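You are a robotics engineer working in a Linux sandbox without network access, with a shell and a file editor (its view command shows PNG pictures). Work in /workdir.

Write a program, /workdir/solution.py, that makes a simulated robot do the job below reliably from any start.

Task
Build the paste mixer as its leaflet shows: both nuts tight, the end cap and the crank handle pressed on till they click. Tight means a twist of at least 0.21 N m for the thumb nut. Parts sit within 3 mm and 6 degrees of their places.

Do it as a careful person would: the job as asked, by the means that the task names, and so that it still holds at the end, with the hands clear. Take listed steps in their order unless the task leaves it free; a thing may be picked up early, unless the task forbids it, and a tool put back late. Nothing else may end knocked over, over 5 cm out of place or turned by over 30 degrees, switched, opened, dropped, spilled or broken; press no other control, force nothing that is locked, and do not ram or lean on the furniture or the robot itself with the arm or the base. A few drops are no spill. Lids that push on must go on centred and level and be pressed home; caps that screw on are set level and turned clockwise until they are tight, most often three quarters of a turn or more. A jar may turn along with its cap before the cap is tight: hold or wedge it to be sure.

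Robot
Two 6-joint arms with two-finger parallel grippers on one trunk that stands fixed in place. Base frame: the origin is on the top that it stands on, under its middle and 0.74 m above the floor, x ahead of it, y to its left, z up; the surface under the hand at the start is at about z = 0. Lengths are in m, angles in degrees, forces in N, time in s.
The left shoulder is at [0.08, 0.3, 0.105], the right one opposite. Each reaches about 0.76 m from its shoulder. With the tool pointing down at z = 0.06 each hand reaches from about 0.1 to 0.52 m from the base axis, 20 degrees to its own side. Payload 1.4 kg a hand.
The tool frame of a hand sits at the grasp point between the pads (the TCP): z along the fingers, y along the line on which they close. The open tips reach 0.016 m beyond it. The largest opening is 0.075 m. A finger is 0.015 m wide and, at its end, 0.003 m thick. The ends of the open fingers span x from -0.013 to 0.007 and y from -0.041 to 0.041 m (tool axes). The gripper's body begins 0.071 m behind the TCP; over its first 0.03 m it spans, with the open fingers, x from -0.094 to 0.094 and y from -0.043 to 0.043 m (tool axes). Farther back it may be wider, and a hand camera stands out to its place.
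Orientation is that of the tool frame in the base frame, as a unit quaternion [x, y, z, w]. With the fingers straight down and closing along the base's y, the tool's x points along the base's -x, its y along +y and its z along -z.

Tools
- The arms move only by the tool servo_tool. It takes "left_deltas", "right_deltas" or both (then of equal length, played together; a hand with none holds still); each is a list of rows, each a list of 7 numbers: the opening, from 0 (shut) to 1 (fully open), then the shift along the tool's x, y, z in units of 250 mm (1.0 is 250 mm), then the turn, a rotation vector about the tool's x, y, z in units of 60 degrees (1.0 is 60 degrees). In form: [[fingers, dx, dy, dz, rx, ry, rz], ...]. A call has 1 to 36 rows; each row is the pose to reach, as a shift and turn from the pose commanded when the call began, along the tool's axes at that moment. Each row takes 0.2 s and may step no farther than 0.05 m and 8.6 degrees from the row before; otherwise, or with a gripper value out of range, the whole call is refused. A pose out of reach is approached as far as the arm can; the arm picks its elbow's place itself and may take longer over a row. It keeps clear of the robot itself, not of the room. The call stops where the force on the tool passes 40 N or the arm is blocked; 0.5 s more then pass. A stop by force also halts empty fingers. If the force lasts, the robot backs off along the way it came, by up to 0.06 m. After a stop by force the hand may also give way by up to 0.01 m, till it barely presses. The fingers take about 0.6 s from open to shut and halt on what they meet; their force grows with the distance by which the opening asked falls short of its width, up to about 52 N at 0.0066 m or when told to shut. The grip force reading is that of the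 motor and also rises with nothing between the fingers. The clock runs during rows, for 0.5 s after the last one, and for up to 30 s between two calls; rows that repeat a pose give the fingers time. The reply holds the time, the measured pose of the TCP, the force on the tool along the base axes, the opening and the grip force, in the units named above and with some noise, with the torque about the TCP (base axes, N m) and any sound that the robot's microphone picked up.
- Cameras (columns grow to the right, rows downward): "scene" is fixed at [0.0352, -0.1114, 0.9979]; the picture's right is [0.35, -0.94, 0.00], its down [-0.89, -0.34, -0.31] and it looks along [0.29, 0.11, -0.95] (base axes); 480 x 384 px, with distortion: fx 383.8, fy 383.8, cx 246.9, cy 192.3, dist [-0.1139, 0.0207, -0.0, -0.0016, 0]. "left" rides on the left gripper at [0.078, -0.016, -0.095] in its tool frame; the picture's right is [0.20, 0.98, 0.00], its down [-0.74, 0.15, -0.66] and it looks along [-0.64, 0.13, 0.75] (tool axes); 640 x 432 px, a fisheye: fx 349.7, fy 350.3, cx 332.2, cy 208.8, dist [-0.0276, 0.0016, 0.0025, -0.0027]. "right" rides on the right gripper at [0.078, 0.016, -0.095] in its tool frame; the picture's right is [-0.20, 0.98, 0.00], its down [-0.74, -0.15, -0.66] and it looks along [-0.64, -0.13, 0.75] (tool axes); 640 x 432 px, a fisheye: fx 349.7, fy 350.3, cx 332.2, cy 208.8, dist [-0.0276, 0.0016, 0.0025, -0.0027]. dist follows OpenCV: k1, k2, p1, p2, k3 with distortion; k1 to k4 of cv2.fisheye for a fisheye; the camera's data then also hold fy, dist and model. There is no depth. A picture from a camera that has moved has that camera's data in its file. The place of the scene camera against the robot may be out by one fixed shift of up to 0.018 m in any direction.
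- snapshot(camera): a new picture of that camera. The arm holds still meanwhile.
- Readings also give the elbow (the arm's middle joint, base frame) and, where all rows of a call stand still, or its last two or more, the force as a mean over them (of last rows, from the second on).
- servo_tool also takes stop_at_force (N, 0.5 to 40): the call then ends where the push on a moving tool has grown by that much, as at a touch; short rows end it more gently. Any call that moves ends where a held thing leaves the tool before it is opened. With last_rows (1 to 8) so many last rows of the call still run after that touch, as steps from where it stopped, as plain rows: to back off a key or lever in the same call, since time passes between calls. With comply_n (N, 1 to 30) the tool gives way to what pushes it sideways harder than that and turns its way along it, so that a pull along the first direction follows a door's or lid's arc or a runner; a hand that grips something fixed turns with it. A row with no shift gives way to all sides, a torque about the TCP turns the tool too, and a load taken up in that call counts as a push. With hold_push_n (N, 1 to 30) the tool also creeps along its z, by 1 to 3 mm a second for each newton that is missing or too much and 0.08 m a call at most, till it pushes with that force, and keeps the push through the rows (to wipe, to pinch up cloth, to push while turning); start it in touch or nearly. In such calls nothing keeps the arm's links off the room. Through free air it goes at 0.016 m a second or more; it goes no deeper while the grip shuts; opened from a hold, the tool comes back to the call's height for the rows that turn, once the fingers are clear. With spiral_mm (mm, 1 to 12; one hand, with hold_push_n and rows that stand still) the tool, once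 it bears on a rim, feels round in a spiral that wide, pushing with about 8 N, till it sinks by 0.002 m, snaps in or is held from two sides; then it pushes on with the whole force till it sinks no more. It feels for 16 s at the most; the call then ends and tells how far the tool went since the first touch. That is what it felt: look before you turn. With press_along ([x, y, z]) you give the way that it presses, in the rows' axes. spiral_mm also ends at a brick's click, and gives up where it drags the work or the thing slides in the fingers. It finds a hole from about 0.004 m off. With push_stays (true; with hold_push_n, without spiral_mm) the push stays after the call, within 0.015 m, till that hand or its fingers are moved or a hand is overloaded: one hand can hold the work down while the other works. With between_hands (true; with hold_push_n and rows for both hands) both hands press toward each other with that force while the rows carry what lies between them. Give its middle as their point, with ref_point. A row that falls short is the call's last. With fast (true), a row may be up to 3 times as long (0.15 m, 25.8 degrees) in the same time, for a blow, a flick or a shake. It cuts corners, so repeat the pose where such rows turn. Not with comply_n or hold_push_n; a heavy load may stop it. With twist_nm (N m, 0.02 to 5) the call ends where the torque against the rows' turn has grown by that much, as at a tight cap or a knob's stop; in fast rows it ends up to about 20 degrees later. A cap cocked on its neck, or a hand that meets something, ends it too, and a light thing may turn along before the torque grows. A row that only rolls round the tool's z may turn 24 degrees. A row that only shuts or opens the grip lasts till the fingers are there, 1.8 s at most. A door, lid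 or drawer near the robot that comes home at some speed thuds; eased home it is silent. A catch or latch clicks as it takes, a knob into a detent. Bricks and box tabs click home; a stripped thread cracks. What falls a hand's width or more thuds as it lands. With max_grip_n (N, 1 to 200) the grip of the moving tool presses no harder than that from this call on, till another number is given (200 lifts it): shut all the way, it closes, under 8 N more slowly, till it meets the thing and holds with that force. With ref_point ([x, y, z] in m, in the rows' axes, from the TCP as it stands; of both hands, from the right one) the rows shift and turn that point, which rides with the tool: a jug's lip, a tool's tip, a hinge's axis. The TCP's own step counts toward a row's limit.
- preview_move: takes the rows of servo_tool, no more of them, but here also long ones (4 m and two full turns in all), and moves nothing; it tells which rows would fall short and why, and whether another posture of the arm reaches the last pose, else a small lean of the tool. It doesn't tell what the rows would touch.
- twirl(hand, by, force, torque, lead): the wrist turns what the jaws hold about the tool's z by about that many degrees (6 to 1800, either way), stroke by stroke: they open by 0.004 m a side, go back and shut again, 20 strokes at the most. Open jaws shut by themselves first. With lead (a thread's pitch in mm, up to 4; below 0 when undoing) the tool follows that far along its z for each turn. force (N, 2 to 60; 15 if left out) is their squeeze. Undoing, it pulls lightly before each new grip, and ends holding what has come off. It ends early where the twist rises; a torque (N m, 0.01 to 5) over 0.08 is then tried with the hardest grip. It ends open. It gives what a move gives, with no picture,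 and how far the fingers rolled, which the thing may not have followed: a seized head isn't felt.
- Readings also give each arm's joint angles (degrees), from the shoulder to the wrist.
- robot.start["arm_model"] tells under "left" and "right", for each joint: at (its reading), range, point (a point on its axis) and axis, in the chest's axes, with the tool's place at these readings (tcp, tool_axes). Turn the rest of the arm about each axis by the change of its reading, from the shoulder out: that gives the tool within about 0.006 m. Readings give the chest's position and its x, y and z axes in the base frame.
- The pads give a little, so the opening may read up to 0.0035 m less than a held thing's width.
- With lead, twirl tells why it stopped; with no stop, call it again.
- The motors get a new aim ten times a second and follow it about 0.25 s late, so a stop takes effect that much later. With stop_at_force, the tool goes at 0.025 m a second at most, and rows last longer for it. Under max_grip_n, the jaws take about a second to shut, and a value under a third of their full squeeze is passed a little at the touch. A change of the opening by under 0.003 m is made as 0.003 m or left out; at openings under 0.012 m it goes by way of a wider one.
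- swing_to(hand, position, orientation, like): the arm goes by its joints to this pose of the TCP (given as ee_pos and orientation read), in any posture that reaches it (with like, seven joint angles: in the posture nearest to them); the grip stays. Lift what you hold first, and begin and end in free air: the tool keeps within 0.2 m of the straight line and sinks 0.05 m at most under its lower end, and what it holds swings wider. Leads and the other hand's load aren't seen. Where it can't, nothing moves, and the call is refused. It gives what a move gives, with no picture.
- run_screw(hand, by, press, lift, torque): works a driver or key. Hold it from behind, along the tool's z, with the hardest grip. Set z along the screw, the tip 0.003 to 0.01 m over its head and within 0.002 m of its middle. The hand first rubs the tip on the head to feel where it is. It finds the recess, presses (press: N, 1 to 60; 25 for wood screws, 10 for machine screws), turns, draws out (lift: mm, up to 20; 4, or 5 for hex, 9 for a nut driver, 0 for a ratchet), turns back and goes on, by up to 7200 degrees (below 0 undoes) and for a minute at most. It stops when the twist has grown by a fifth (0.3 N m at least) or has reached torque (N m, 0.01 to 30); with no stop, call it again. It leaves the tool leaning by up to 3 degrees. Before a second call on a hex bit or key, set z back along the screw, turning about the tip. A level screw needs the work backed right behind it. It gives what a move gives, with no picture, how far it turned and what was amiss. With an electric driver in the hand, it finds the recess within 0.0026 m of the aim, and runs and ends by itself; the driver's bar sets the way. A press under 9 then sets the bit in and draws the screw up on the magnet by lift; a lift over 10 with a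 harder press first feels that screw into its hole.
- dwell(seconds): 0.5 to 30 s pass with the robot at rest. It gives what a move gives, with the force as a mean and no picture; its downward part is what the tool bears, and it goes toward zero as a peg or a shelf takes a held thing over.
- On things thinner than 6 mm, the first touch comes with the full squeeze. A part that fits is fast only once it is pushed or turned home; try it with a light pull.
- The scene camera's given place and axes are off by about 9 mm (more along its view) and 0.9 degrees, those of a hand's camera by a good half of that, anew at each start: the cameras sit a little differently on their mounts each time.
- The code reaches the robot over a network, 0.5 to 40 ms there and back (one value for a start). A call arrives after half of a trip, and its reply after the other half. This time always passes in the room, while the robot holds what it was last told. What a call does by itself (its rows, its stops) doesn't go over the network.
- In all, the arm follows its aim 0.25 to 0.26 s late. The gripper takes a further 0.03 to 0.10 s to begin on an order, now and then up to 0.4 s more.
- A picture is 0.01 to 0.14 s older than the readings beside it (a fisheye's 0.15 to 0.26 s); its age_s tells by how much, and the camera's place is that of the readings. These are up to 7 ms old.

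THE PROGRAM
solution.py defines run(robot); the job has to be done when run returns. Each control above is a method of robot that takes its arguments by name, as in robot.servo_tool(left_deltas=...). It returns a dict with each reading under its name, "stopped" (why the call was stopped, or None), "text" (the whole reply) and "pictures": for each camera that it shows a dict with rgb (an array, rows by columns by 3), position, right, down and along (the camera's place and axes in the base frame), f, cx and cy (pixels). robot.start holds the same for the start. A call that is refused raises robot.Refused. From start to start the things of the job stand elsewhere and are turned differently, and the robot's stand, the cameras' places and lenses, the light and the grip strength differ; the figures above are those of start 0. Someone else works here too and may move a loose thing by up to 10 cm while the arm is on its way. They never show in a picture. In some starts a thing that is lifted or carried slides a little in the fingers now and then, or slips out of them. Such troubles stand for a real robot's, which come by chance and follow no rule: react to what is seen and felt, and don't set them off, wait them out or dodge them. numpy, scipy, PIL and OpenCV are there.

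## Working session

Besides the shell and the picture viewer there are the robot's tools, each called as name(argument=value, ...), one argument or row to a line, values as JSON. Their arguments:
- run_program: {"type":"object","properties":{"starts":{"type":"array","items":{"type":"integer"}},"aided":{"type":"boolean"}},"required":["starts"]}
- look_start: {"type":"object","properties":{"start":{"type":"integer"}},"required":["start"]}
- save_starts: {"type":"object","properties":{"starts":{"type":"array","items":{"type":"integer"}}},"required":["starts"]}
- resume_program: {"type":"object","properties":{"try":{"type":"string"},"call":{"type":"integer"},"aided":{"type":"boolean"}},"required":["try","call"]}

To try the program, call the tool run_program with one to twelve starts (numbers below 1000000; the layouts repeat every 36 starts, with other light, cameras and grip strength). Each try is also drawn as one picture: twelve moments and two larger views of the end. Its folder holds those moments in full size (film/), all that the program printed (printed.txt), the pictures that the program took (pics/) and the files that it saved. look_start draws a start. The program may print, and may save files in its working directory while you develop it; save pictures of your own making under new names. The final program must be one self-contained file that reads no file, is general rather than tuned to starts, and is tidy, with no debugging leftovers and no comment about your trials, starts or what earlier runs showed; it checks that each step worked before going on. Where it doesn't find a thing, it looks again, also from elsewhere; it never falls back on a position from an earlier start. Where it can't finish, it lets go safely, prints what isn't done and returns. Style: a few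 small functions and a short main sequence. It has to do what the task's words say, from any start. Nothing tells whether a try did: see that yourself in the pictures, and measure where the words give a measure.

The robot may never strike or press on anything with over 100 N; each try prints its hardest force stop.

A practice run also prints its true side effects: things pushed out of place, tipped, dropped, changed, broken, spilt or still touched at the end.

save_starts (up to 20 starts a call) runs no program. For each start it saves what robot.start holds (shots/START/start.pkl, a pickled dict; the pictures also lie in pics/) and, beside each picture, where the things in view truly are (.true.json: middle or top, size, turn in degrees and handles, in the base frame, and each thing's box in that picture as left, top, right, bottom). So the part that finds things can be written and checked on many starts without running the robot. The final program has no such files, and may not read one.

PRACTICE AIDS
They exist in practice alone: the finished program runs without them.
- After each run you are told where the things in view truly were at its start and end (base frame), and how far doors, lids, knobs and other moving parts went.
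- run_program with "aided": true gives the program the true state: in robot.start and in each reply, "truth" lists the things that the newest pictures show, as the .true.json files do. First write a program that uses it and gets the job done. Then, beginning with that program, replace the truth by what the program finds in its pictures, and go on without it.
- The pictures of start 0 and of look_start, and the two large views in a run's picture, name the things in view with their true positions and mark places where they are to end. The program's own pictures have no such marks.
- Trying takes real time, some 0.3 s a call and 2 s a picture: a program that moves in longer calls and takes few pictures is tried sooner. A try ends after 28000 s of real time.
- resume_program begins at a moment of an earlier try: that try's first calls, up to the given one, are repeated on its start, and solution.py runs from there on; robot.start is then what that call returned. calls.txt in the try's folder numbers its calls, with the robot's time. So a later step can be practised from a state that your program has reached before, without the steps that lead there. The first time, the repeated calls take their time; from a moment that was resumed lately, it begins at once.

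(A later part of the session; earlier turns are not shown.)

```bash
cd /workdir && cat src/35_kit.py src/40_belief.py
```

```text
# ---------------------------------------------------------------- the kit and the hand, in mm

POST, PIN, BEARING, THROW = 104.0, 61.0, 18.4, 43.5


def pale(paint, z, *loops):
    """Only the top of a pale solid stands out against the table."""
    return [Solid(paint, [z[1] - 0.1, z[1]], *loops), Solid(GREY, [z[0], z[1] - 0.1], *loops)]


def hole(paint, z, diameter):
    return Solid(tuple(c // 3 for c in paint), [z - 0.05, z + 0.05], disc(diameter))


def tube(paint, z, diameter, bore):
    return [Solid(paint, z, disc(diameter)), hole(paint, z[1], bore)]


ENDS = disc(11.3, POST), disc(11.3, -POST)
CRANK = np.vstack([rounded(66, 22, 10, 21)[:9], rounded(66, 22, 5, 21)[6:18], rounded(66, 22, 10, 21)[27:]])
SHAPES = {
    "base": [Solid(RED, [4, 16], rounded(250, 128, 1)), Solid(BLACK, [16, 23], disc(91.6), disc(80.8))]
    + [lathe(GLOSS, [16, 112, 113, 131], [10, 10, 8, 8], x) for x in (POST, -POST)],
    "deck": [Solid(RED, [0, 6], rounded(234, 54, 10), *ENDS, disc(24, BEARING), disc(24, -BEARING)),
             Solid(GLOSS, [6, 26], disc(8, PIN))],
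    "cover": pale(WHITE, [0, 5], rounded(234, 44, 10), *ENDS, disc(19.3, PIN)),
    "stand": [Solid(WOOD, [0, 62], box(110, 38))],
    "leaflet": [Solid(WHITE, [4, 7], box(420, 10)), Solid(PAPER, [7, 265], box(420, 2), shift=[[0, 0], [-3, 146]]),
                Solid(GLOSS, [0, 265], box(416, 192), scale=[[1, 1], [1, 0.02]], shift=[[0, 0], [96, 149]])],
    "bowl": [Glass(SHADE, [47.8, 48], disc(112.8), disc(106.4)), lathe(GLOSS, [0, 7, 18, 32, 46], [52, 78, 96, 108, 112])],
    "drive gear": [Solid(GREEN, [0, 10], cog(16, [(-3.2, 2), (0, 1.75), (2.5, 0.65)])), Solid(GREEN, [10, 49], disc(18)),
                   Solid(GREY, [49, 59], box(10, 10)), Solid(GLOSS, [59, 69], disc(7))],
    "long sleeve": tube(BLACK, [0, 56], 20, 11.2),
    "crank": [Solid(BLACK, [0, 10], CRANK, box(10.7, 10.7)), Solid(GLOSS, [10, 30], disc(8, THROW))],
    "short sleeve": tube(BLUE, [0, 30], 20, 11.2),
    "beater": [Solid(BLACK, [56, 64], disc(30)), Solid(BLACK, [50, 56], disc(22.6)), Solid(GLOSS, [64, 83], box(8, 8)),
               lathe(GLOSS, [0, 4, 22, 27, 50], [12, 20, 20, 5, 5])],
    "small gear": pale(IVORY, [0, 10], cog(12, [(-3.3, 2.2), (0, 1.75), (2.5, 0.7)]))
    + pale(IVORY, [10, 19], disc(19.7), box(8.8, 8.8)),
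    "nut": tube(BRASS, [4, 14], 29.5, 8) + [Solid(GLOSS, [0, 4], disc(16)), hole(BRASS, 0, 8)],
    "handle": [lathe(WOOD, [0, 8, 27, 30], [14, 21.4, 22, 15])],
    "cap": [lathe(YELLOW, [0, 12.5, 14], [18, 18, 15]), hole(YELLOW, 0, 8)],
    "bush": [Solid(BRASS, [7.9, 8], disc(18), disc(9)), Solid(BRONZE, [0, 7.9], disc(18))],
}
WALL = [Solid(GLOSS, [0, 900], box(200, 1600, 100))]
TRUNK = [lathe(GLOSS, [0, 60, 61, 600], [120, 120, 76, 76])]
FOOT = [Solid(GLOSS, [-105, -85], box(76, 204)), Solid(GLOSS, [-85, 45], disc(80))]
FINGER = np.array([[-66, -76, 8, 3.6, 22], [-48, -59.1, 8.2, 2.75, 19], [-30, -45.3, 8.1, 1.9, 12.6],
                   [-13, -29.8, 8, 0.9, 6.4], [2, -16.2, 7.4, 0, 5.1], [14.5, -5.1, 7.6, 0, 2.6], [15.7, -3.8, 7.3, 0, 2.2]])
PALM = [Solid(GLOSS, [-100, -66], rounded(104, 90, 10, -42)), Solid(GLOSS, [-200, -100], disc(70, -44))]


def finger(side):
    """FINGER lists, by z in the tool frame, the back and front edges, the inner face and the thickness."""
    return [Solid(paint, z, box(20, 20) + [10, 10 * side], scale=[(front - back) / 20, thick / 20], shift=[back, side * face])
            for paint, (z, back, front, face, thick) in ((BLACK, FINGER[1:].T), (GLOSS, FINGER[:2].T))]


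def lying(middle, height, tilt=90):
    return pose([0, 0, height * MM], turn(1, tilt * DEG)) @ rise(-middle * MM)


FRAMEWORK = ("base", "deck", "cover")
PAIRS = ("long sleeve", "short sleeve", "beater", "small gear", "nut")
ROUND = ("bowl", "long sleeve", "short sleeve", "beater", "nut", "handle", "cap", "bush")
GEARS = ("drive gear", "small gear")
SQUARES = {"drive gear": (Solid(GREY, [49, 59], box(10, 10)), 4), "small gear": (Solid(GREY, [18.9, 19], box(8.8, 8.8)), 3),
           "beater": (Solid(GREY, [64, 83], box(8, 8)), 6)}
FAINT = {"small gear": 0.75, "bowl": 0.75, "bush": 0.84}
RESTS = {name: [pose()] for name in SHAPES} | {
    "deck": [pose(), rise(12 * MM)], "cover": [pose(), rise(12 * MM)], "crank": [pose([-21 * MM, 0, 0])],
    "beater": [lying(58, 15, 83)], "handle": [lying(15, 11)], "long sleeve": [pose(), lying(28, 10)],
    "short sleeve": [pose(), lying(15, 10)], "cap": [pose(), lying(7, 9)], "drive gear": [pose(), lying(10, 24.6, 111)]}
FALLS = {"nut": [lying(9, 14.7), lying(14, 0, 180)], "cap": [lying(14, 0, 180)], "bush": [lying(4, 9)], "handle": [pose()],
         "crank": [pose(np.array([-21, 5 * side, 11]) * MM, turn(0, side * np.pi / 2)) for side in (1, -1)]}
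# ---------------------------------------------------------------- what is believed about the scene

class Frame:
    """A pose on a parent frame, whose error is a part of the filter's state."""

    def __init__(self, parent, local, sigma):
        self.world, self.parent, self.local = parent.world, parent, local
        self.index = self.world.enrol(self, sigma)

    @property
    def pose(self):
        return self.parent.pose @ self.local

    def motion(self):
        """How the filter's state moves this frame, as a twist in the base frame."""
        J = self.parent.motion()
        J[:, self.index] += adjoint(self.pose)
        return J

    def correct(self, error):
        self.local = self.local @ from_twist(error)

    def against(self, other):
        """How the filter's state moves this frame against another, in its own axes."""
        return adjoint(inv(self.pose)) @ (self.motion() - other.motion())

    def doubt(self, other):
        H = self.against(other)
        return H @ self.world.P @ H.T

    def attach(self, parent):
        H, P = self.against(parent), self.world.P
        self.parent, self.local = parent, inv(parent.pose) @ self.pose
        P[self.index] = H @ P
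        P[:, self.index] = P @ H.T

    def recast(self, T):
        """Names another pose of the same rigid thing as the frame."""
        A, P = adjoint(inv(T) @ self.pose), self.world.P
        self.local = inv(self.parent.pose) @ T
        P[self.index] = A @ P[self.index]
        P[:, self.index] = P[:, self.index] @ A.T

    def loosen(self, sigma, axes=None, keep=1.0):
        """Adds doubt, given along and about the axes of a pose (its own by default)."""
        P, A = self.world.P, np.eye(6) if axes is None else adjoint(inv(self.pose) @ axes)
        P[self.index] *= keep
        P[:, self.index] *= keep
        P[self.index, self.index] += A * sigma**2 @ A.T

    def put(self, parent, T, sigma, axes=None):
        self.parent, self.local = parent, inv(parent.pose) @ T
        self.loosen(sigma, axes, keep=0.0)

    def tie(self, other, T, sigma, axes=None):
        """Takes in that this frame is at the pose T, which moves with the other frame."""
        axes = self.pose if axes is None else axes
        error = to_twist(inv(axes) @ T @ inv(self.pose) @ axes)
        self.world.update(adjoint(inv(axes) @ self.pose) @ self.against(other), np.diag(sigma**-2), error / sigma**2)


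class Joints(Frame):
    """The arm's chain: each joint has an unknown offset and sags by an unknown amount."""

    def __init__(self, parent):
        super().__init__(parent, np.eye(4), np.r_[np.radians([0.6, 0.7, 0.9, 2, 2, 2.5]), 0, 0.04, 0.05, 0.15, 0.2, 0])
        self.errors, self.reading = np.zeros((2, 6)), np.zeros(6)

    def bend(self, q):
        return self.errors[0] + self.errors[1] * levers(q)

    def correct(self, error):
        self.errors = self.errors + error.reshape(2, 6)
        points, axes, self.local = chain(self.reading + self.bend(self.reading))
        twists = np.c_[np.cross(points, axes), axes].T
        self.twists = np.c_[twists, twists * levers(self.reading)]

    def motion(self):
        J = self.parent.motion()
        J[:, self.index] += adjoint(self.parent.pose) @ self.twists
        return J


class Body(Frame):
    """A frame with a shape. The ends of a long one sway when it is carried."""

    def __init__(self, parent, name, solids, known=False):
        super().__init__(parent, np.eye(4), np.zeros(6))
        self.name, self.solids, self.known = name, solids, known
        self.fitted = self.trusted = self.handled = False
        low, high = np.min([s.low for s in solids], 0), np.max([s.high for s in solids], 0)
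        self.middle, self.size = (low + high) / 2, high - low
        self.sway = 0.06 * max(self.size[0] - 0.1, 0)
        self.world.bodies.append(self)

    @property
    def centre(self):
        return moved(self.pose, self.middle)[0]

    @property
    def points(self):
        points = np.vstack([solid.points for solid in self.solids])
        return points[::len(points) // 150 + 1]

    @property
    def rests(self):
        return RESTS[self.name] + FALLS.get(self.name, []) * self.handled


class World:
    """The base frame, and the Kalman filter over the errors of all frames in it."""

    pose, clicks, area, bare, wall = np.eye(4), 0, True, True, None

    def __init__(self):
        self.world, self.P, self.frames, self.bodies, self.arms = self, np.zeros((0, 0)), [], [], []

    def enrol(self, frame, sigma):
        index = slice(len(self.P), len(self.P) + len(sigma))
        self.P = np.pad(self.P, (0, len(sigma)))
        self.P[index, index] = np.diag(sigma**2)
        self.frames.append(frame)
        return index

    def motion(self):
        return np.zeros((6, len(self.P)))

    def update(self, H, information, pull):
        PH = self.P @ H.T
        gain = PH @ inv(np.eye(len(H)) + information @ H @ PH)
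        self.P -= gain @ information @ PH.T
        self.P = (self.P + self.P.T) / 2
        for frame in self.frames:
            frame.correct(gain[frame.index] @ pull)

    def all(self, name):
        return [body for body in self.bodies if body.name == name]

    def nearest_arm(self, place):
        return self.arms[int(place[1] < 0)]

    @property
    def framework(self):
        return [body for body in self.bodies if body.name in FRAMEWORK and body.fitted]

    def now(self):
        """Returns to the arms' present readings after older pictures have been gone through."""
        for arm in self.arms:
            arm.assume(arm.reading, arm.width)

    def saved(self):
        return self.P.copy(), [dict(vars(frame)) for frame in self.frames]

    def restore(self, saved):
        self.P = saved[0].copy()
        for frame, state in zip(self.frames, saved[1]):
            vars(frame).update(state)


class Rig:
    """Where an arm's hand, fingers and camera truly are, given its readings."""

    WANDER = spread(0.5, 0.18)

    def __init__(self, world, side):
        self.world, self.side, self.sign = world, side, 1 if side == "left" else -1
        self.root = pose([0.06, 0.3 * self.sign, 0.105])
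        self.foot = Frame(world, self.root, spread([8, 3, 2.5], [0.25, 0.9, 0.1]))
        self.joints = Joints(self.foot)
        self.hand = Body(self.joints, "hand", PALM, known=True)
        self.hand.loosen(self.WANDER)
        self.camera = Frame(self.hand, MOUNT[side], spread([3, 3.5, 5], 0.4))
        self.fingers = [Body(self.hand, "finger", finger(side), known=True) for side in (1, -1)]
        world.arms.append(self)

    def assume(self, reading, width):
        keep = np.exp(-norm(reading - self.joints.reading) / (60 * DEG))
        self.joints.reading = reading
        self.joints.correct(np.zeros(12))
        self.hand.local = from_twist(keep * to_twist(self.hand.local))
        self.hand.loosen(self.WANDER * np.sqrt(1 - keep**2), keep=keep)
        for body, side in zip(self.fingers, (1, -1)):
            body.local = pose([0, side * width / 2, 0])

    def pose_at(self, q):
        return self.foot.pose @ forward(q + self.joints.bend(q)) @ self.hand.local

    def reading_for(self, T):
        q = inverse(inv(self.foot.pose) @ T @ inv(self.hand.local))
        return q - self.joints.bend(q - self.joints.errors[0])
```

```bash
cd /workdir && cat src/50_vision.py src/55_find.py
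```

```text
# ---------------------------------------------------------------- seeing

OPPONENT = np.float32([[0.15, 0.15, 0.15], [1, -1, 0], [0.45, 0.45, -0.9]])


def tone(rgb):
    """Brightness, redness and yellowness on a log scale, where light and colour cast only add a constant."""
    return np.log(np.float32(rgb) + 12) @ OPPONENT.T


def sample(image, pixels):
    return cv2.remap(image, np.float32(pixels), None, cv2.INTER_LINEAR, borderMode=cv2.BORDER_REPLICATE)


def likeness(seen, expected):
    """1 where a step in tone is the expected one, 0 where there is none, below 0 where it is the reverse."""
    dot = lambda a, b: np.einsum("...c,...c->...", a, b)
    return 2 * dot(seen, expected) / (dot(seen, seen) + dot(expected, expected))


class View:
    """A picture of a hand camera, with the arm's readings at that time."""

    def __init__(self, arm, picture):
        self.arm, self.reading, self.width = arm, arm.reading, arm.width
        self.focal, self.axis = np.array([picture["f"], picture["fy"]]), np.array([picture["cx"], picture["cy"]])
        self.lens = np.r_[picture["dist"][::-1], 1]
        self.rgb = np.ascontiguousarray(picture["rgb"], np.uint8)
        self.soft = cv2.GaussianBlur(self.rgb, (0, 0), 0.8)
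        self.clear = np.uint8(self.shows(np.indices(self.rgb.shape[1::-1]).T)).copy()
        for body in arm.fingers:
            points = np.vstack([solid.points for solid in body.solids])
            pixels = np.int32(self.project(moved(inv(arm.camera.local) @ body.local, points)))
            for z in np.arange(-0.06, 0.02, 0.01):
                cv2.fillConvexPoly(self.clear, cv2.convexHull(pixels[np.abs(points[:, 2] - z) < 0.009]), 0)
        rail = np.c_[np.full(9, 0.01), np.linspace(-0.08, 0.08, 9), np.full(9, -0.055)]
        rail = self.project(moved(inv(arm.camera.local), rail))
        cv2.fillPoly(self.clear, [np.int32(np.vstack([rail, rail[::-1] + [0, 300]]))], 0)
        self.clear = cv2.erode(self.clear, np.ones((9, 9)))
        self.gain = np.float32(GREY / (np.median(self.rgb[self.clear > 0][::50], 0) + 1))

    def tones(self, pixels):
        return tone(sample(self.soft, pixels) * self.gain)

    def recall(self):
        self.arm.assume(self.reading, self.width)
        return self.arm.camera.pose

    def project(self, points):
        out = np.hypot(points[..., 0], points[..., 1]) + 1e-12
        angle = np.arctan2(out, points[..., 2])
        bent = angle * np.polyval(self.lens, np.minimum(angle, 1.3) ** 2)
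        return points[..., :2] * (bent / out)[..., None] * self.focal + self.axis

    def shows(self, pixels, border=5):
        inside = (pixels > border) & (pixels < np.array(self.rgb.shape[1::-1]) - border)
        return inside.all(-1) & (norm((pixels - self.axis) / self.focal, axis=-1) < 0.98)


class Outline:
    """The edges of a body that a view ought to show, each with the step in tone across it."""

    def __init__(self, view, body, solids=None):
        camera, T = view.recall(), body.pose
        self.view, self.base = view, inv(camera) @ T
        solids = [solid for solid in solids or body.solids if solid.paint]
        pieces = [solid.outline(inv(self.base)[:3, 3]) for solid in solids]
        points, tangents, normals = (np.vstack(a) for a in zip(*pieces))
        paints = np.repeat([solid.paint for solid in solids], [len(p[0]) for p in pieces], 0)
        pixels, ahead, beside = (view.project(moved(self.base, points + d)) for d in (0, tangents, 0.1 * MM * normals))
        clear, behind = backdrop(body.world, camera[:3, 3], moved(T, points + 0.6 * MM * normals))
        steps = tone(paints) - tone(behind)
        keep = clear & view.shows(pixels) & (norm(steps, axis=1) > 0.1)
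        across = unit((ahead - pixels)[:, ::-1] * [1, -1])
        across *= np.sign(np.sum(across * (beside - pixels), 1, keepdims=True))
        self.points, self.across, self.steps = points[keep], across[keep], steps[keep]
        self.lengths = np.minimum(norm(ahead - pixels, axis=1), 6)[keep]
        self.length = self.lengths.sum()

    def placed(self, twist):
        """The points' pixels once the body has moved by a twist, and how they follow a further one."""
        twists = twist + np.vstack([np.zeros(6), 1e-5 * np.eye(6)])
        pixels = self.view.project(moved(self.base @ from_twist(twists), self.points))
        return pixels[0], (pixels[1:] - pixels[0]) / 1e-5

    def search(self, doubt):
        """The best of many poses within the doubt, found by narrowing in on the good ones."""
        values, vectors = np.linalg.eigh(doubt)
        root = (vectors * np.sqrt(np.abs(values))).T
        some = np.searchsorted(np.cumsum(self.lengths), (np.arange(90) + 0.5) / 90 * self.length)
        best, scatter = np.zeros(6), 2.25 * np.eye(6)
        for _ in range(8):
            pixels, J = self.placed(best @ root)
            pixels, J, across = pixels[some], np.tensordot(root, J[:, some], 1), self.across[some]
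            slide = np.einsum("knc,nc->nk", J, across)
            reach = np.sqrt(np.mean(np.sum(slide @ scatter * slide, 1)))
            if reach < 1.2:
                break
            tries = RANDOM.multivariate_normal(np.zeros(6), scatter, 300)
            at, apart = pixels + np.tensordot(tries, J, 1), np.clip(reach / 3, 1.5, 12) * across
            seen = self.view.tones(at - apart) - self.view.tones(at + apart)
            scores = likeness(seen, self.steps[some]).mean(1) - 0.004 * np.sum((best + tries) ** 2, 1)
            good = tries[np.argsort(-scores)[:24]]
            best, scatter = best + good[:8].mean(0), np.cov(good.T) + 0.02 * scatter
        return best @ root

    def edges(self, pixels, reach):
        """How far out from each pixel its edge lies, and whether there is one."""
        offsets = np.arange(-reach - 3, reach + 3.1, 0.5)
        colours = sample(self.view.rgb, pixels[:, None] + offsets[:, None] * self.across[:, None]) * self.view.gain
        tones = tone(gaussian_filter1d(colours, 1.2, axis=1))
        steps = tones[:, 3:-9] - tones[:, 9:-3]
        strength = np.einsum("nkc,nc->nk", steps, unit(self.steps))
        rows, peak = np.arange(len(pixels)), (strength * (1 - 0.3 * (offsets[6:-6] / reach) ** 2)).argmax(1)
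        window = colours[rows[:, None], peak[:, None] + np.arange(13)] @ OPPONENT.T
        profile = np.einsum("nkc,nc->nk", window, window[:, -4:].mean(1) - window[:, :4].mean(1))
        slope = np.maximum(gaussian_filter1d(profile, 1, axis=1, order=1), 0) ** 2 + 1e-9
        out = offsets[peak] + slope @ np.arange(13) / slope.sum(1) / 2 + 0.4 * norm(self.steps[:, 1:], axis=1)
        return out, (likeness(steps[rows, peak], self.steps) > 0.3) & (np.abs(out) < reach)

    def fit(self, doubt):
        """Lays the outline on the picture's edges and returns the share of it that found one."""
        if self.length < 25:
            return 0.0
        twist = self.search(doubt)
        for reach in (4, 3, 2.5):
            pixels, J = self.placed(twist)
            out, found = self.edges(pixels, reach)
            A = np.einsum("knc,nc->nk", J, self.across)
            wanted = out + A @ twist
            for _ in range(3):
                weights = found * self.lengths / (1 + (out / (reach / 4)) ** 2) ** 2 * 60 / (self.length + 150)
                swell = weights / (weights.sum() + 0.35**-2)
                B = (A - swell @ A).T * weights
                self.information, self.pull = B @ A, B @ wanted
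                twist = np.linalg.solve(np.eye(6) + doubt @ self.information, doubt @ self.pull)
                out = wanted - A @ twist
                out -= swell @ out
        self.twist, self.good = twist, found & (np.abs(out) < 1.0)  #DEV
        return self.lengths @ (found & (np.abs(out) < 1.0)) / self.length


def backdrop(world, eye, points, ignore=()):
    """Whether the eye sees each point, and the paint of what lies behind it."""
    (front, depth), paint = np.full((2, len(points)), np.inf), np.tile(GREY, (len(points), 1))
    rays = unit(points - eye)
    for body in world.bodies:
        if body.known and body not in ignore:
            to_body = inv(body.pose)
            origin = moved(to_body, eye)[0]
            toward = (body.middle - origin) @ to_body[:3, :3]
            near = np.flatnonzero(toward @ toward - np.maximum(rays @ toward, 0) ** 2 < body.size @ body.size / 4)
            for solid in body.solids if len(near) else []:
                hit = solid.hit(origin, moved(to_body, points[near]))
                front[near], first = np.minimum(front[near], hit), hit < depth[near]
                if solid.paint:
                    depth[near[first]], paint[near[first]] = hit[first], solid.paint
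    return (1 - front) * norm(points - eye, axis=1) < 4 * MM, paint


def match(view, body, least=0.5):
    """Corrects the belief by how the view shows the body. Returns the outline's matched share and its length."""
    outline = Outline(view, body)
    share = outline.fit(body.doubt(view.arm.camera)) / FAINT.get(body.name, 1)
    if share > least:
        trust = 0.02 if body.name == "bowl" else 1
        body.world.update(body.against(view.arm.camera), trust * outline.information, trust * outline.pull)
    return share, outline.length


def pooled(matches):
    """The matched share of several outlines together."""
    share, length = np.reshape(matches, (-1, 2)).T
    return share @ length / (length.sum() + 1)


def track(view, bodies, jolts, axes=None, enough=0.5):
    """Matches bodies where frames may have had jolts; these are believed only if they halve a large misfit."""
    world = view.arm.world
    before = world.saved()
    calm = pooled([match(view, body) for body in bodies])
    best = calm, world.saved()
    for _ in range(2 * (calm < enough)):
        world.restore(before)
        for scale in (1, 0.25):
            for frame, jolt in jolts.items():
                frame.loosen(scale * jolt, axes)
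            share = pooled([match(view, body, 0.35) for body in bodies])
        if min(share, 1) > max(best[0], (1 + calm) / 2):
            note("  jolt", bodies[0].name, "%.2f -> %.2f" % (best[0], share))  #DEV
            best = share, world.saved()
    world.restore(best[1])
    return best[0]
# ---------------------------------------------------------------- finding things

CELL = 2.5 * MM
MAP_X, MAP_Y = np.arange(-0.06, 0.7, CELL), np.arange(-0.8, 1.1, CELL)


def top_view(views, height):
    """The views' tones on a level plane, against those of the bare table."""
    total, weights = np.zeros((len(MAP_X), len(MAP_Y), 3), np.float32), 1e-3
    coarse = np.dstack(np.meshgrid(MAP_X[::4] + 1.5 * CELL, MAP_Y[::4] + 1.5 * CELL, height, indexing="ij"))
    fine = lambda grid: cv2.resize(np.float32(grid), total.shape[1::-1])
    for view in views:
        points = moved(inv(view.recall()), coarse)
        pixels = fine(view.project(points))
        weight = (sample(view.clear, pixels) * fine(norm(points, axis=-1) ** -6))[..., None]
        total, weights = total + weight * view.tones(pixels), weights + weight
    plan = (total + 1e-3 * tone(GREY)) / weights - tone(GREY)
    table = cv2.medianBlur(np.uint8(np.clip(128 + 200 * plan[::4, ::4], 0, 255)), 15)
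    return plan - np.clip(fine(table) - 128, [-80, -12, -12], [80, 12, 12]).astype(np.float32) / 200


def footprint(solids, T):
    """A filter that answers to the solids' shape, seen from above, on a ground of another colour."""
    reach = max(norm(moved(T, solid.points)[:, :2], axis=1).max() for solid in solids) + 15 * MM
    grid = np.arange(-round(reach / CELL), round(reach / CELL) + 1) * CELL
    points = moved(inv(T), np.dstack(np.meshgrid(grid, grid, 0, indexing="ij")).reshape(-1, 3))
    hits = np.min([solid.hit(moved(inv(T), 5 * UP)[0], points) for solid in solids], 0)
    inside = np.float32(np.isfinite(hits)).reshape(len(grid), -1)
    around = cv2.dilate(inside, np.ones((9, 9))) - cv2.dilate(inside, np.ones((3, 3)))
    return inside / inside.sum() - around / around.sum()


def guesses(body, views, near=None):
    """Poses at rest where the body's colour and size fit, the best first."""
    main, found = body.solids[0], []
    allowed = body.world.area if near is None else np.hypot(MAP_X[:, None] - near[0], MAP_Y - near[1]) < 0.2
    for rest, floor in ((rise(height) @ rest, floor) for height, floor in floors(body) for rest in body.rests):
        middle, tall = pivot(body, rest)[2, 3], rest[2, 2] * np.ptp(main.z)
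        plans = [top_view(views, middle + share * tall) for share in ((-0.35, 0.35) if tall > 25 * MM else (0,))]
        colour = np.maximum(likeness(plans, tone(main.paint) - tone(GREY)).min(0), 0) ** 3 * floor
        symmetric = not lies(rest) and body.name in ROUND + GEARS
        step = np.clip(6 * MM / body.size[0] * 2, 4 * DEG, 20 * DEG)
        poses = spin(np.arange(0, step if symmetric else np.pi, step)) @ rest
        alike = [solid for solid in body.solids if solid.paint == main.paint or solid.paint and lies(rest)]
        answers = np.array([cv2.filter2D(colour, -1, footprint(alike, T), borderType=cv2.BORDER_CONSTANT) for T in poses])
        best = answers.max(0)
        for i, j in np.argwhere((best == cv2.dilate(best, np.ones((15, 15)))) & (best > 0.08) & allowed):
            found.append((best[i, j], pose([MAP_X[i], MAP_Y[j], 0]) @ poses[answers[:, i, j].argmax()]))
    return [T for _, T in sorted(found, key=lambda f: -f[0])]


def plot(bodies):
    """Where the bodies are on the map."""
    mask = np.zeros((len(MAP_X), len(MAP_Y)), np.uint8)
    for body in bodies:
        points = moved(body.pose, np.vstack([body.solids[0].points, body.points]))[:, 1::-1]
        cv2.fillConvexPoly(mask, cv2.convexHull(np.int32((points - [MAP_Y[0], MAP_X[0]]) / CELL + 0.5)), 1)
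    return cv2.dilate(mask, np.ones((3, 3))) > 0


def taken(world, ignore=()):
    return plot(body for body in world.bodies if body.known and body not in ignore and body.parent is world)


def yielding(body):
    """The body and the loose parts of other colours: it may be where they were, and is not mistaken for them."""
    contrast = lambda part: tone(part.solids[0].paint) - tone(GREY)
    loose = [part for part in body.world.bodies if part.name in GRIPS and not part.fitted]
    return [body] + [part for part in loose if body.handled and likeness(contrast(part), contrast(body)) < 0.4]


def floors(body):
    """The heights at which the body may rest, and where: on the table or, if it can have fallen, on the mixer."""
    plates = [(plate.pose[2, 3] + plate.solids[0].high[2], plot([plate])) for plate in body.world.framework * body.handled]
    return [(0.0, ~taken(body.world, yielding(body)))] + plates


def overlaps(body, T):
    """Whether the body would be inside another one at this pose."""
    vague = body.world.all("obstacle") + body.world.all("leaflet")
    core = body.middle + np.vstack([share * (body.points - body.middle) for share in (0, 0.4, 0.8)])
    return room(body.world, moved(T, core), 0, vague + yielding(body)) < -3.5 * MM


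def lies(T):
    return abs(T[2, 2]) < 0.7


def pivot(body, T):
    """A level frame in the middle of the body's main solid."""
    return pose(moved(T, (body.solids[0].low + body.solids[0].high) / 2)[0])


def lookalikes(body, T):
    """The poses that differ from this one only in small features."""
    count = 12 if lies(T) else 1 + (body.name in ("deck", "cover", "crank"))
    return pivot(body, T) @ spin(np.arange(count) * 2 * np.pi / count) @ inv(pivot(body, T)) @ T


def lay(body, T, mm, degrees):
    """Supposes that the body is at rest within so much of this pose."""
    if body.name in ROUND and not lies(T):
        degrees = 0
    height, tilt = (6, 3) if body.name in ("deck", "cover") else (0.3, 0.8) if lies(T) else (0.05, 0.03)
    body.put(body.world, T, spread([mm, mm, height], [tilt, tilt, degrees]), pivot(body, T))
    body.loosen(spread(0, [0, 0, 7 * (body.name in GEARS and lies(T))]))
    body.known = True


def best_views(body, views, count):
    """The views that show most of the body."""
    def worth(view):
        points = moved(inv(view.recall()) @ body.pose, body.solids[0].points[::7])
        return np.mean(sample(view.clear, view.project(points)[None])[0] / norm(points, axis=1))
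    return [view for view in sorted(views, key=worth, reverse=True)[:count] if worth(view) > 0.3]


def gleam(view, body):
    """How uneven the picture is where the body's bare steel should be; 1 where that cannot be seen."""
    camera = view.recall()
    points = moved(body.pose, np.vstack([solid.points for solid in body.solids if not solid.paint]))
    points = points[::len(points) // 150 + 1]
    pixels = view.project(moved(inv(camera), points))[None]
    seen = backdrop(body.world, camera[:3, 3], points, [body])[0] & (sample(view.clear, pixels)[0] > 0)
    odd = (view.tones(pixels)[0] - tone(backdrop(body.world, camera[:3, 3], points)[1]))[seen]
    return np.median(norm(odd - np.median(odd, 0), axis=1)) if seen.mean() > 0.5 else 1.0


def hole_on_top(view, cap):
    """Whether the view shows a hole where the cap should be closed."""
    top = inv(view.recall()) @ cap.pose @ rise(cap.size[2])
    rings = np.multiply.outer([1.5 * MM, 5.8 * MM], turn(2, np.arange(6.0))[..., 0])
    inner, outer = np.median(view.tones(view.project(moved(top, rings))), 1)
    return unit(top[:3, 3]) @ top[:3, 2] < -0.35 and inner[0] < outer[0] - 0.14


def trial(body, T, views):
    """How well the body fits the views near this pose, and the fitted pose. The belief stays as it was."""
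    saved = body.world.saved()
    lay(body, T, 4, np.clip(0.4 / body.size[0], 3, 10))
    views = best_views(body, views, 4)
    first = [match(view, body, 0.35)[0] for view in views[:3]]
    score = 0.0
    if max(first, default=0) > 0.4:
        lay(body, body.pose, 0.7, 2)
        matches = np.array([match(view, body) for view in views])
        score = pooled(matches) * min(1, matches[:, 1].sum() / 120)
        if body.name in ("deck", "beater"):
            score *= np.clip(min(gleam(view, body) for view in views) / 0.05, 0.05, 1) ** 0.2
        if body.name == "cap":
            score *= 0.82 ** (lies(T) + 2 * sum(hole_on_top(view, body) for view in views))
    T = body.pose
    body.world.restore(saved)
    return 0.0 if overlaps(body, T) else score, T


def locate(body, views, near=None):
    """Searches the views for a loose body, and returns how well it matched. A poor match is only suspected."""
    body.known, best, found = False, 0.0, body.pose
    for guess in [T for T in guesses(body, views, near)[:60] if not overlaps(body, T)][:8 + 8 * body.handled]:
        if best < 0.8 or norm(pivot(body, guess) - pivot(body, found)) < 25 * MM:
            score, T = trial(body, guess, views)
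            others = [trial(body, U, views) for U in lookalikes(body, T if score > 0.3 else guess)[1:] if score > 0.3 or lies(T)]
            best, found = max((best, found), (score, T), *others, key=lambda result: result[0])
    note("locate", body.name, round(best, 2), None if found is None else (found[:3, 3] / MM, lies(found)))  #DEV
    lay(body, found, 2, 3)
    body.known = best > 0.6
    for view in best_views(body, views, 6 * body.known):
        match(view, body)
    return best * body.known


def tell_apart(twins, views):
    """Locates two parts that look alike in either order, and keeps the better outcome."""
    world = twins[0].world
    before, outcomes = world.saved(), []
    for order in (twins, twins[::-1]):
        world.restore(before)
        outcomes.append((sum(locate(body, views) for body in order), world.saved()))
    world.restore(max(outcomes, key=lambda outcome: outcome[0])[1])


def sight_square(view, part):
    """Tells how the square of a gear or beater is turned, by the edges in the picture that run along its own."""
    square, count = SQUARES[part.name]
    options, scores = part.pose @ spin(np.arange(count) * np.pi / 2 / count), np.r_[0.08, np.zeros(count - 1)]
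    for k, T in enumerate(inv(view.recall()) @ options):
        seen = np.einsum("nij,nj->ni", square.faces, inv(T)[:3, 3] - square.points).max(1) > 0
        at, ahead = (view.project(moved(T, (square.points + d)[seen])) for d in (0, square.tangents))
        run, around = 1.5 * unit(ahead - at), at + np.indices((3, 3)).reshape(2, -1).T[:, None] - 1
        across, along = (norm(view.tones(around + d) - view.tones(around - d), axis=-1) for d in (run[:, ::-1] * [1, -1], run))
        scores[k] += np.mean((across - along) / (across + along + 0.05), 1).max()
    note("  square", ["%.2f" % s for s in scores], "CHANGED" * bool(scores.argmax()))  #DEV
    part.recast(options[scores.argmax()])


def sight_rim(view, bowl, seat):
    """Finds the bowl near its seat by its rim, which is a dark ring when seen from straight above."""
    for body in bowl.world.framework:
        match(view, body)
    shifts = np.dstack(np.meshgrid(*2 * [np.arange(-7, 7.1, 0.25)], 0)).reshape(-1, 1, 3) * MM
    rims = moved(seat.pose, shifts + turn(2, np.radians(np.arange(0, 360, 2))) @ [54.7 * MM, 0, 47 * MM])
    seen = np.all([backdrop(bowl.world, view.recall()[:3, 3], rim, [bowl])[0] for rim in rims[[0, -1]]], 0)
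    pixels = view.project(moved(inv(view.recall()), rims))
    brightness = view.tones(pixels)[..., 0] @ (sample(view.clear, pixels).min(0) * seen)
    bowl.put(seat.parent, seat.pose @ pose(shifts[brightness.argmin(), 0]), spread(0.5, 0.3))
```

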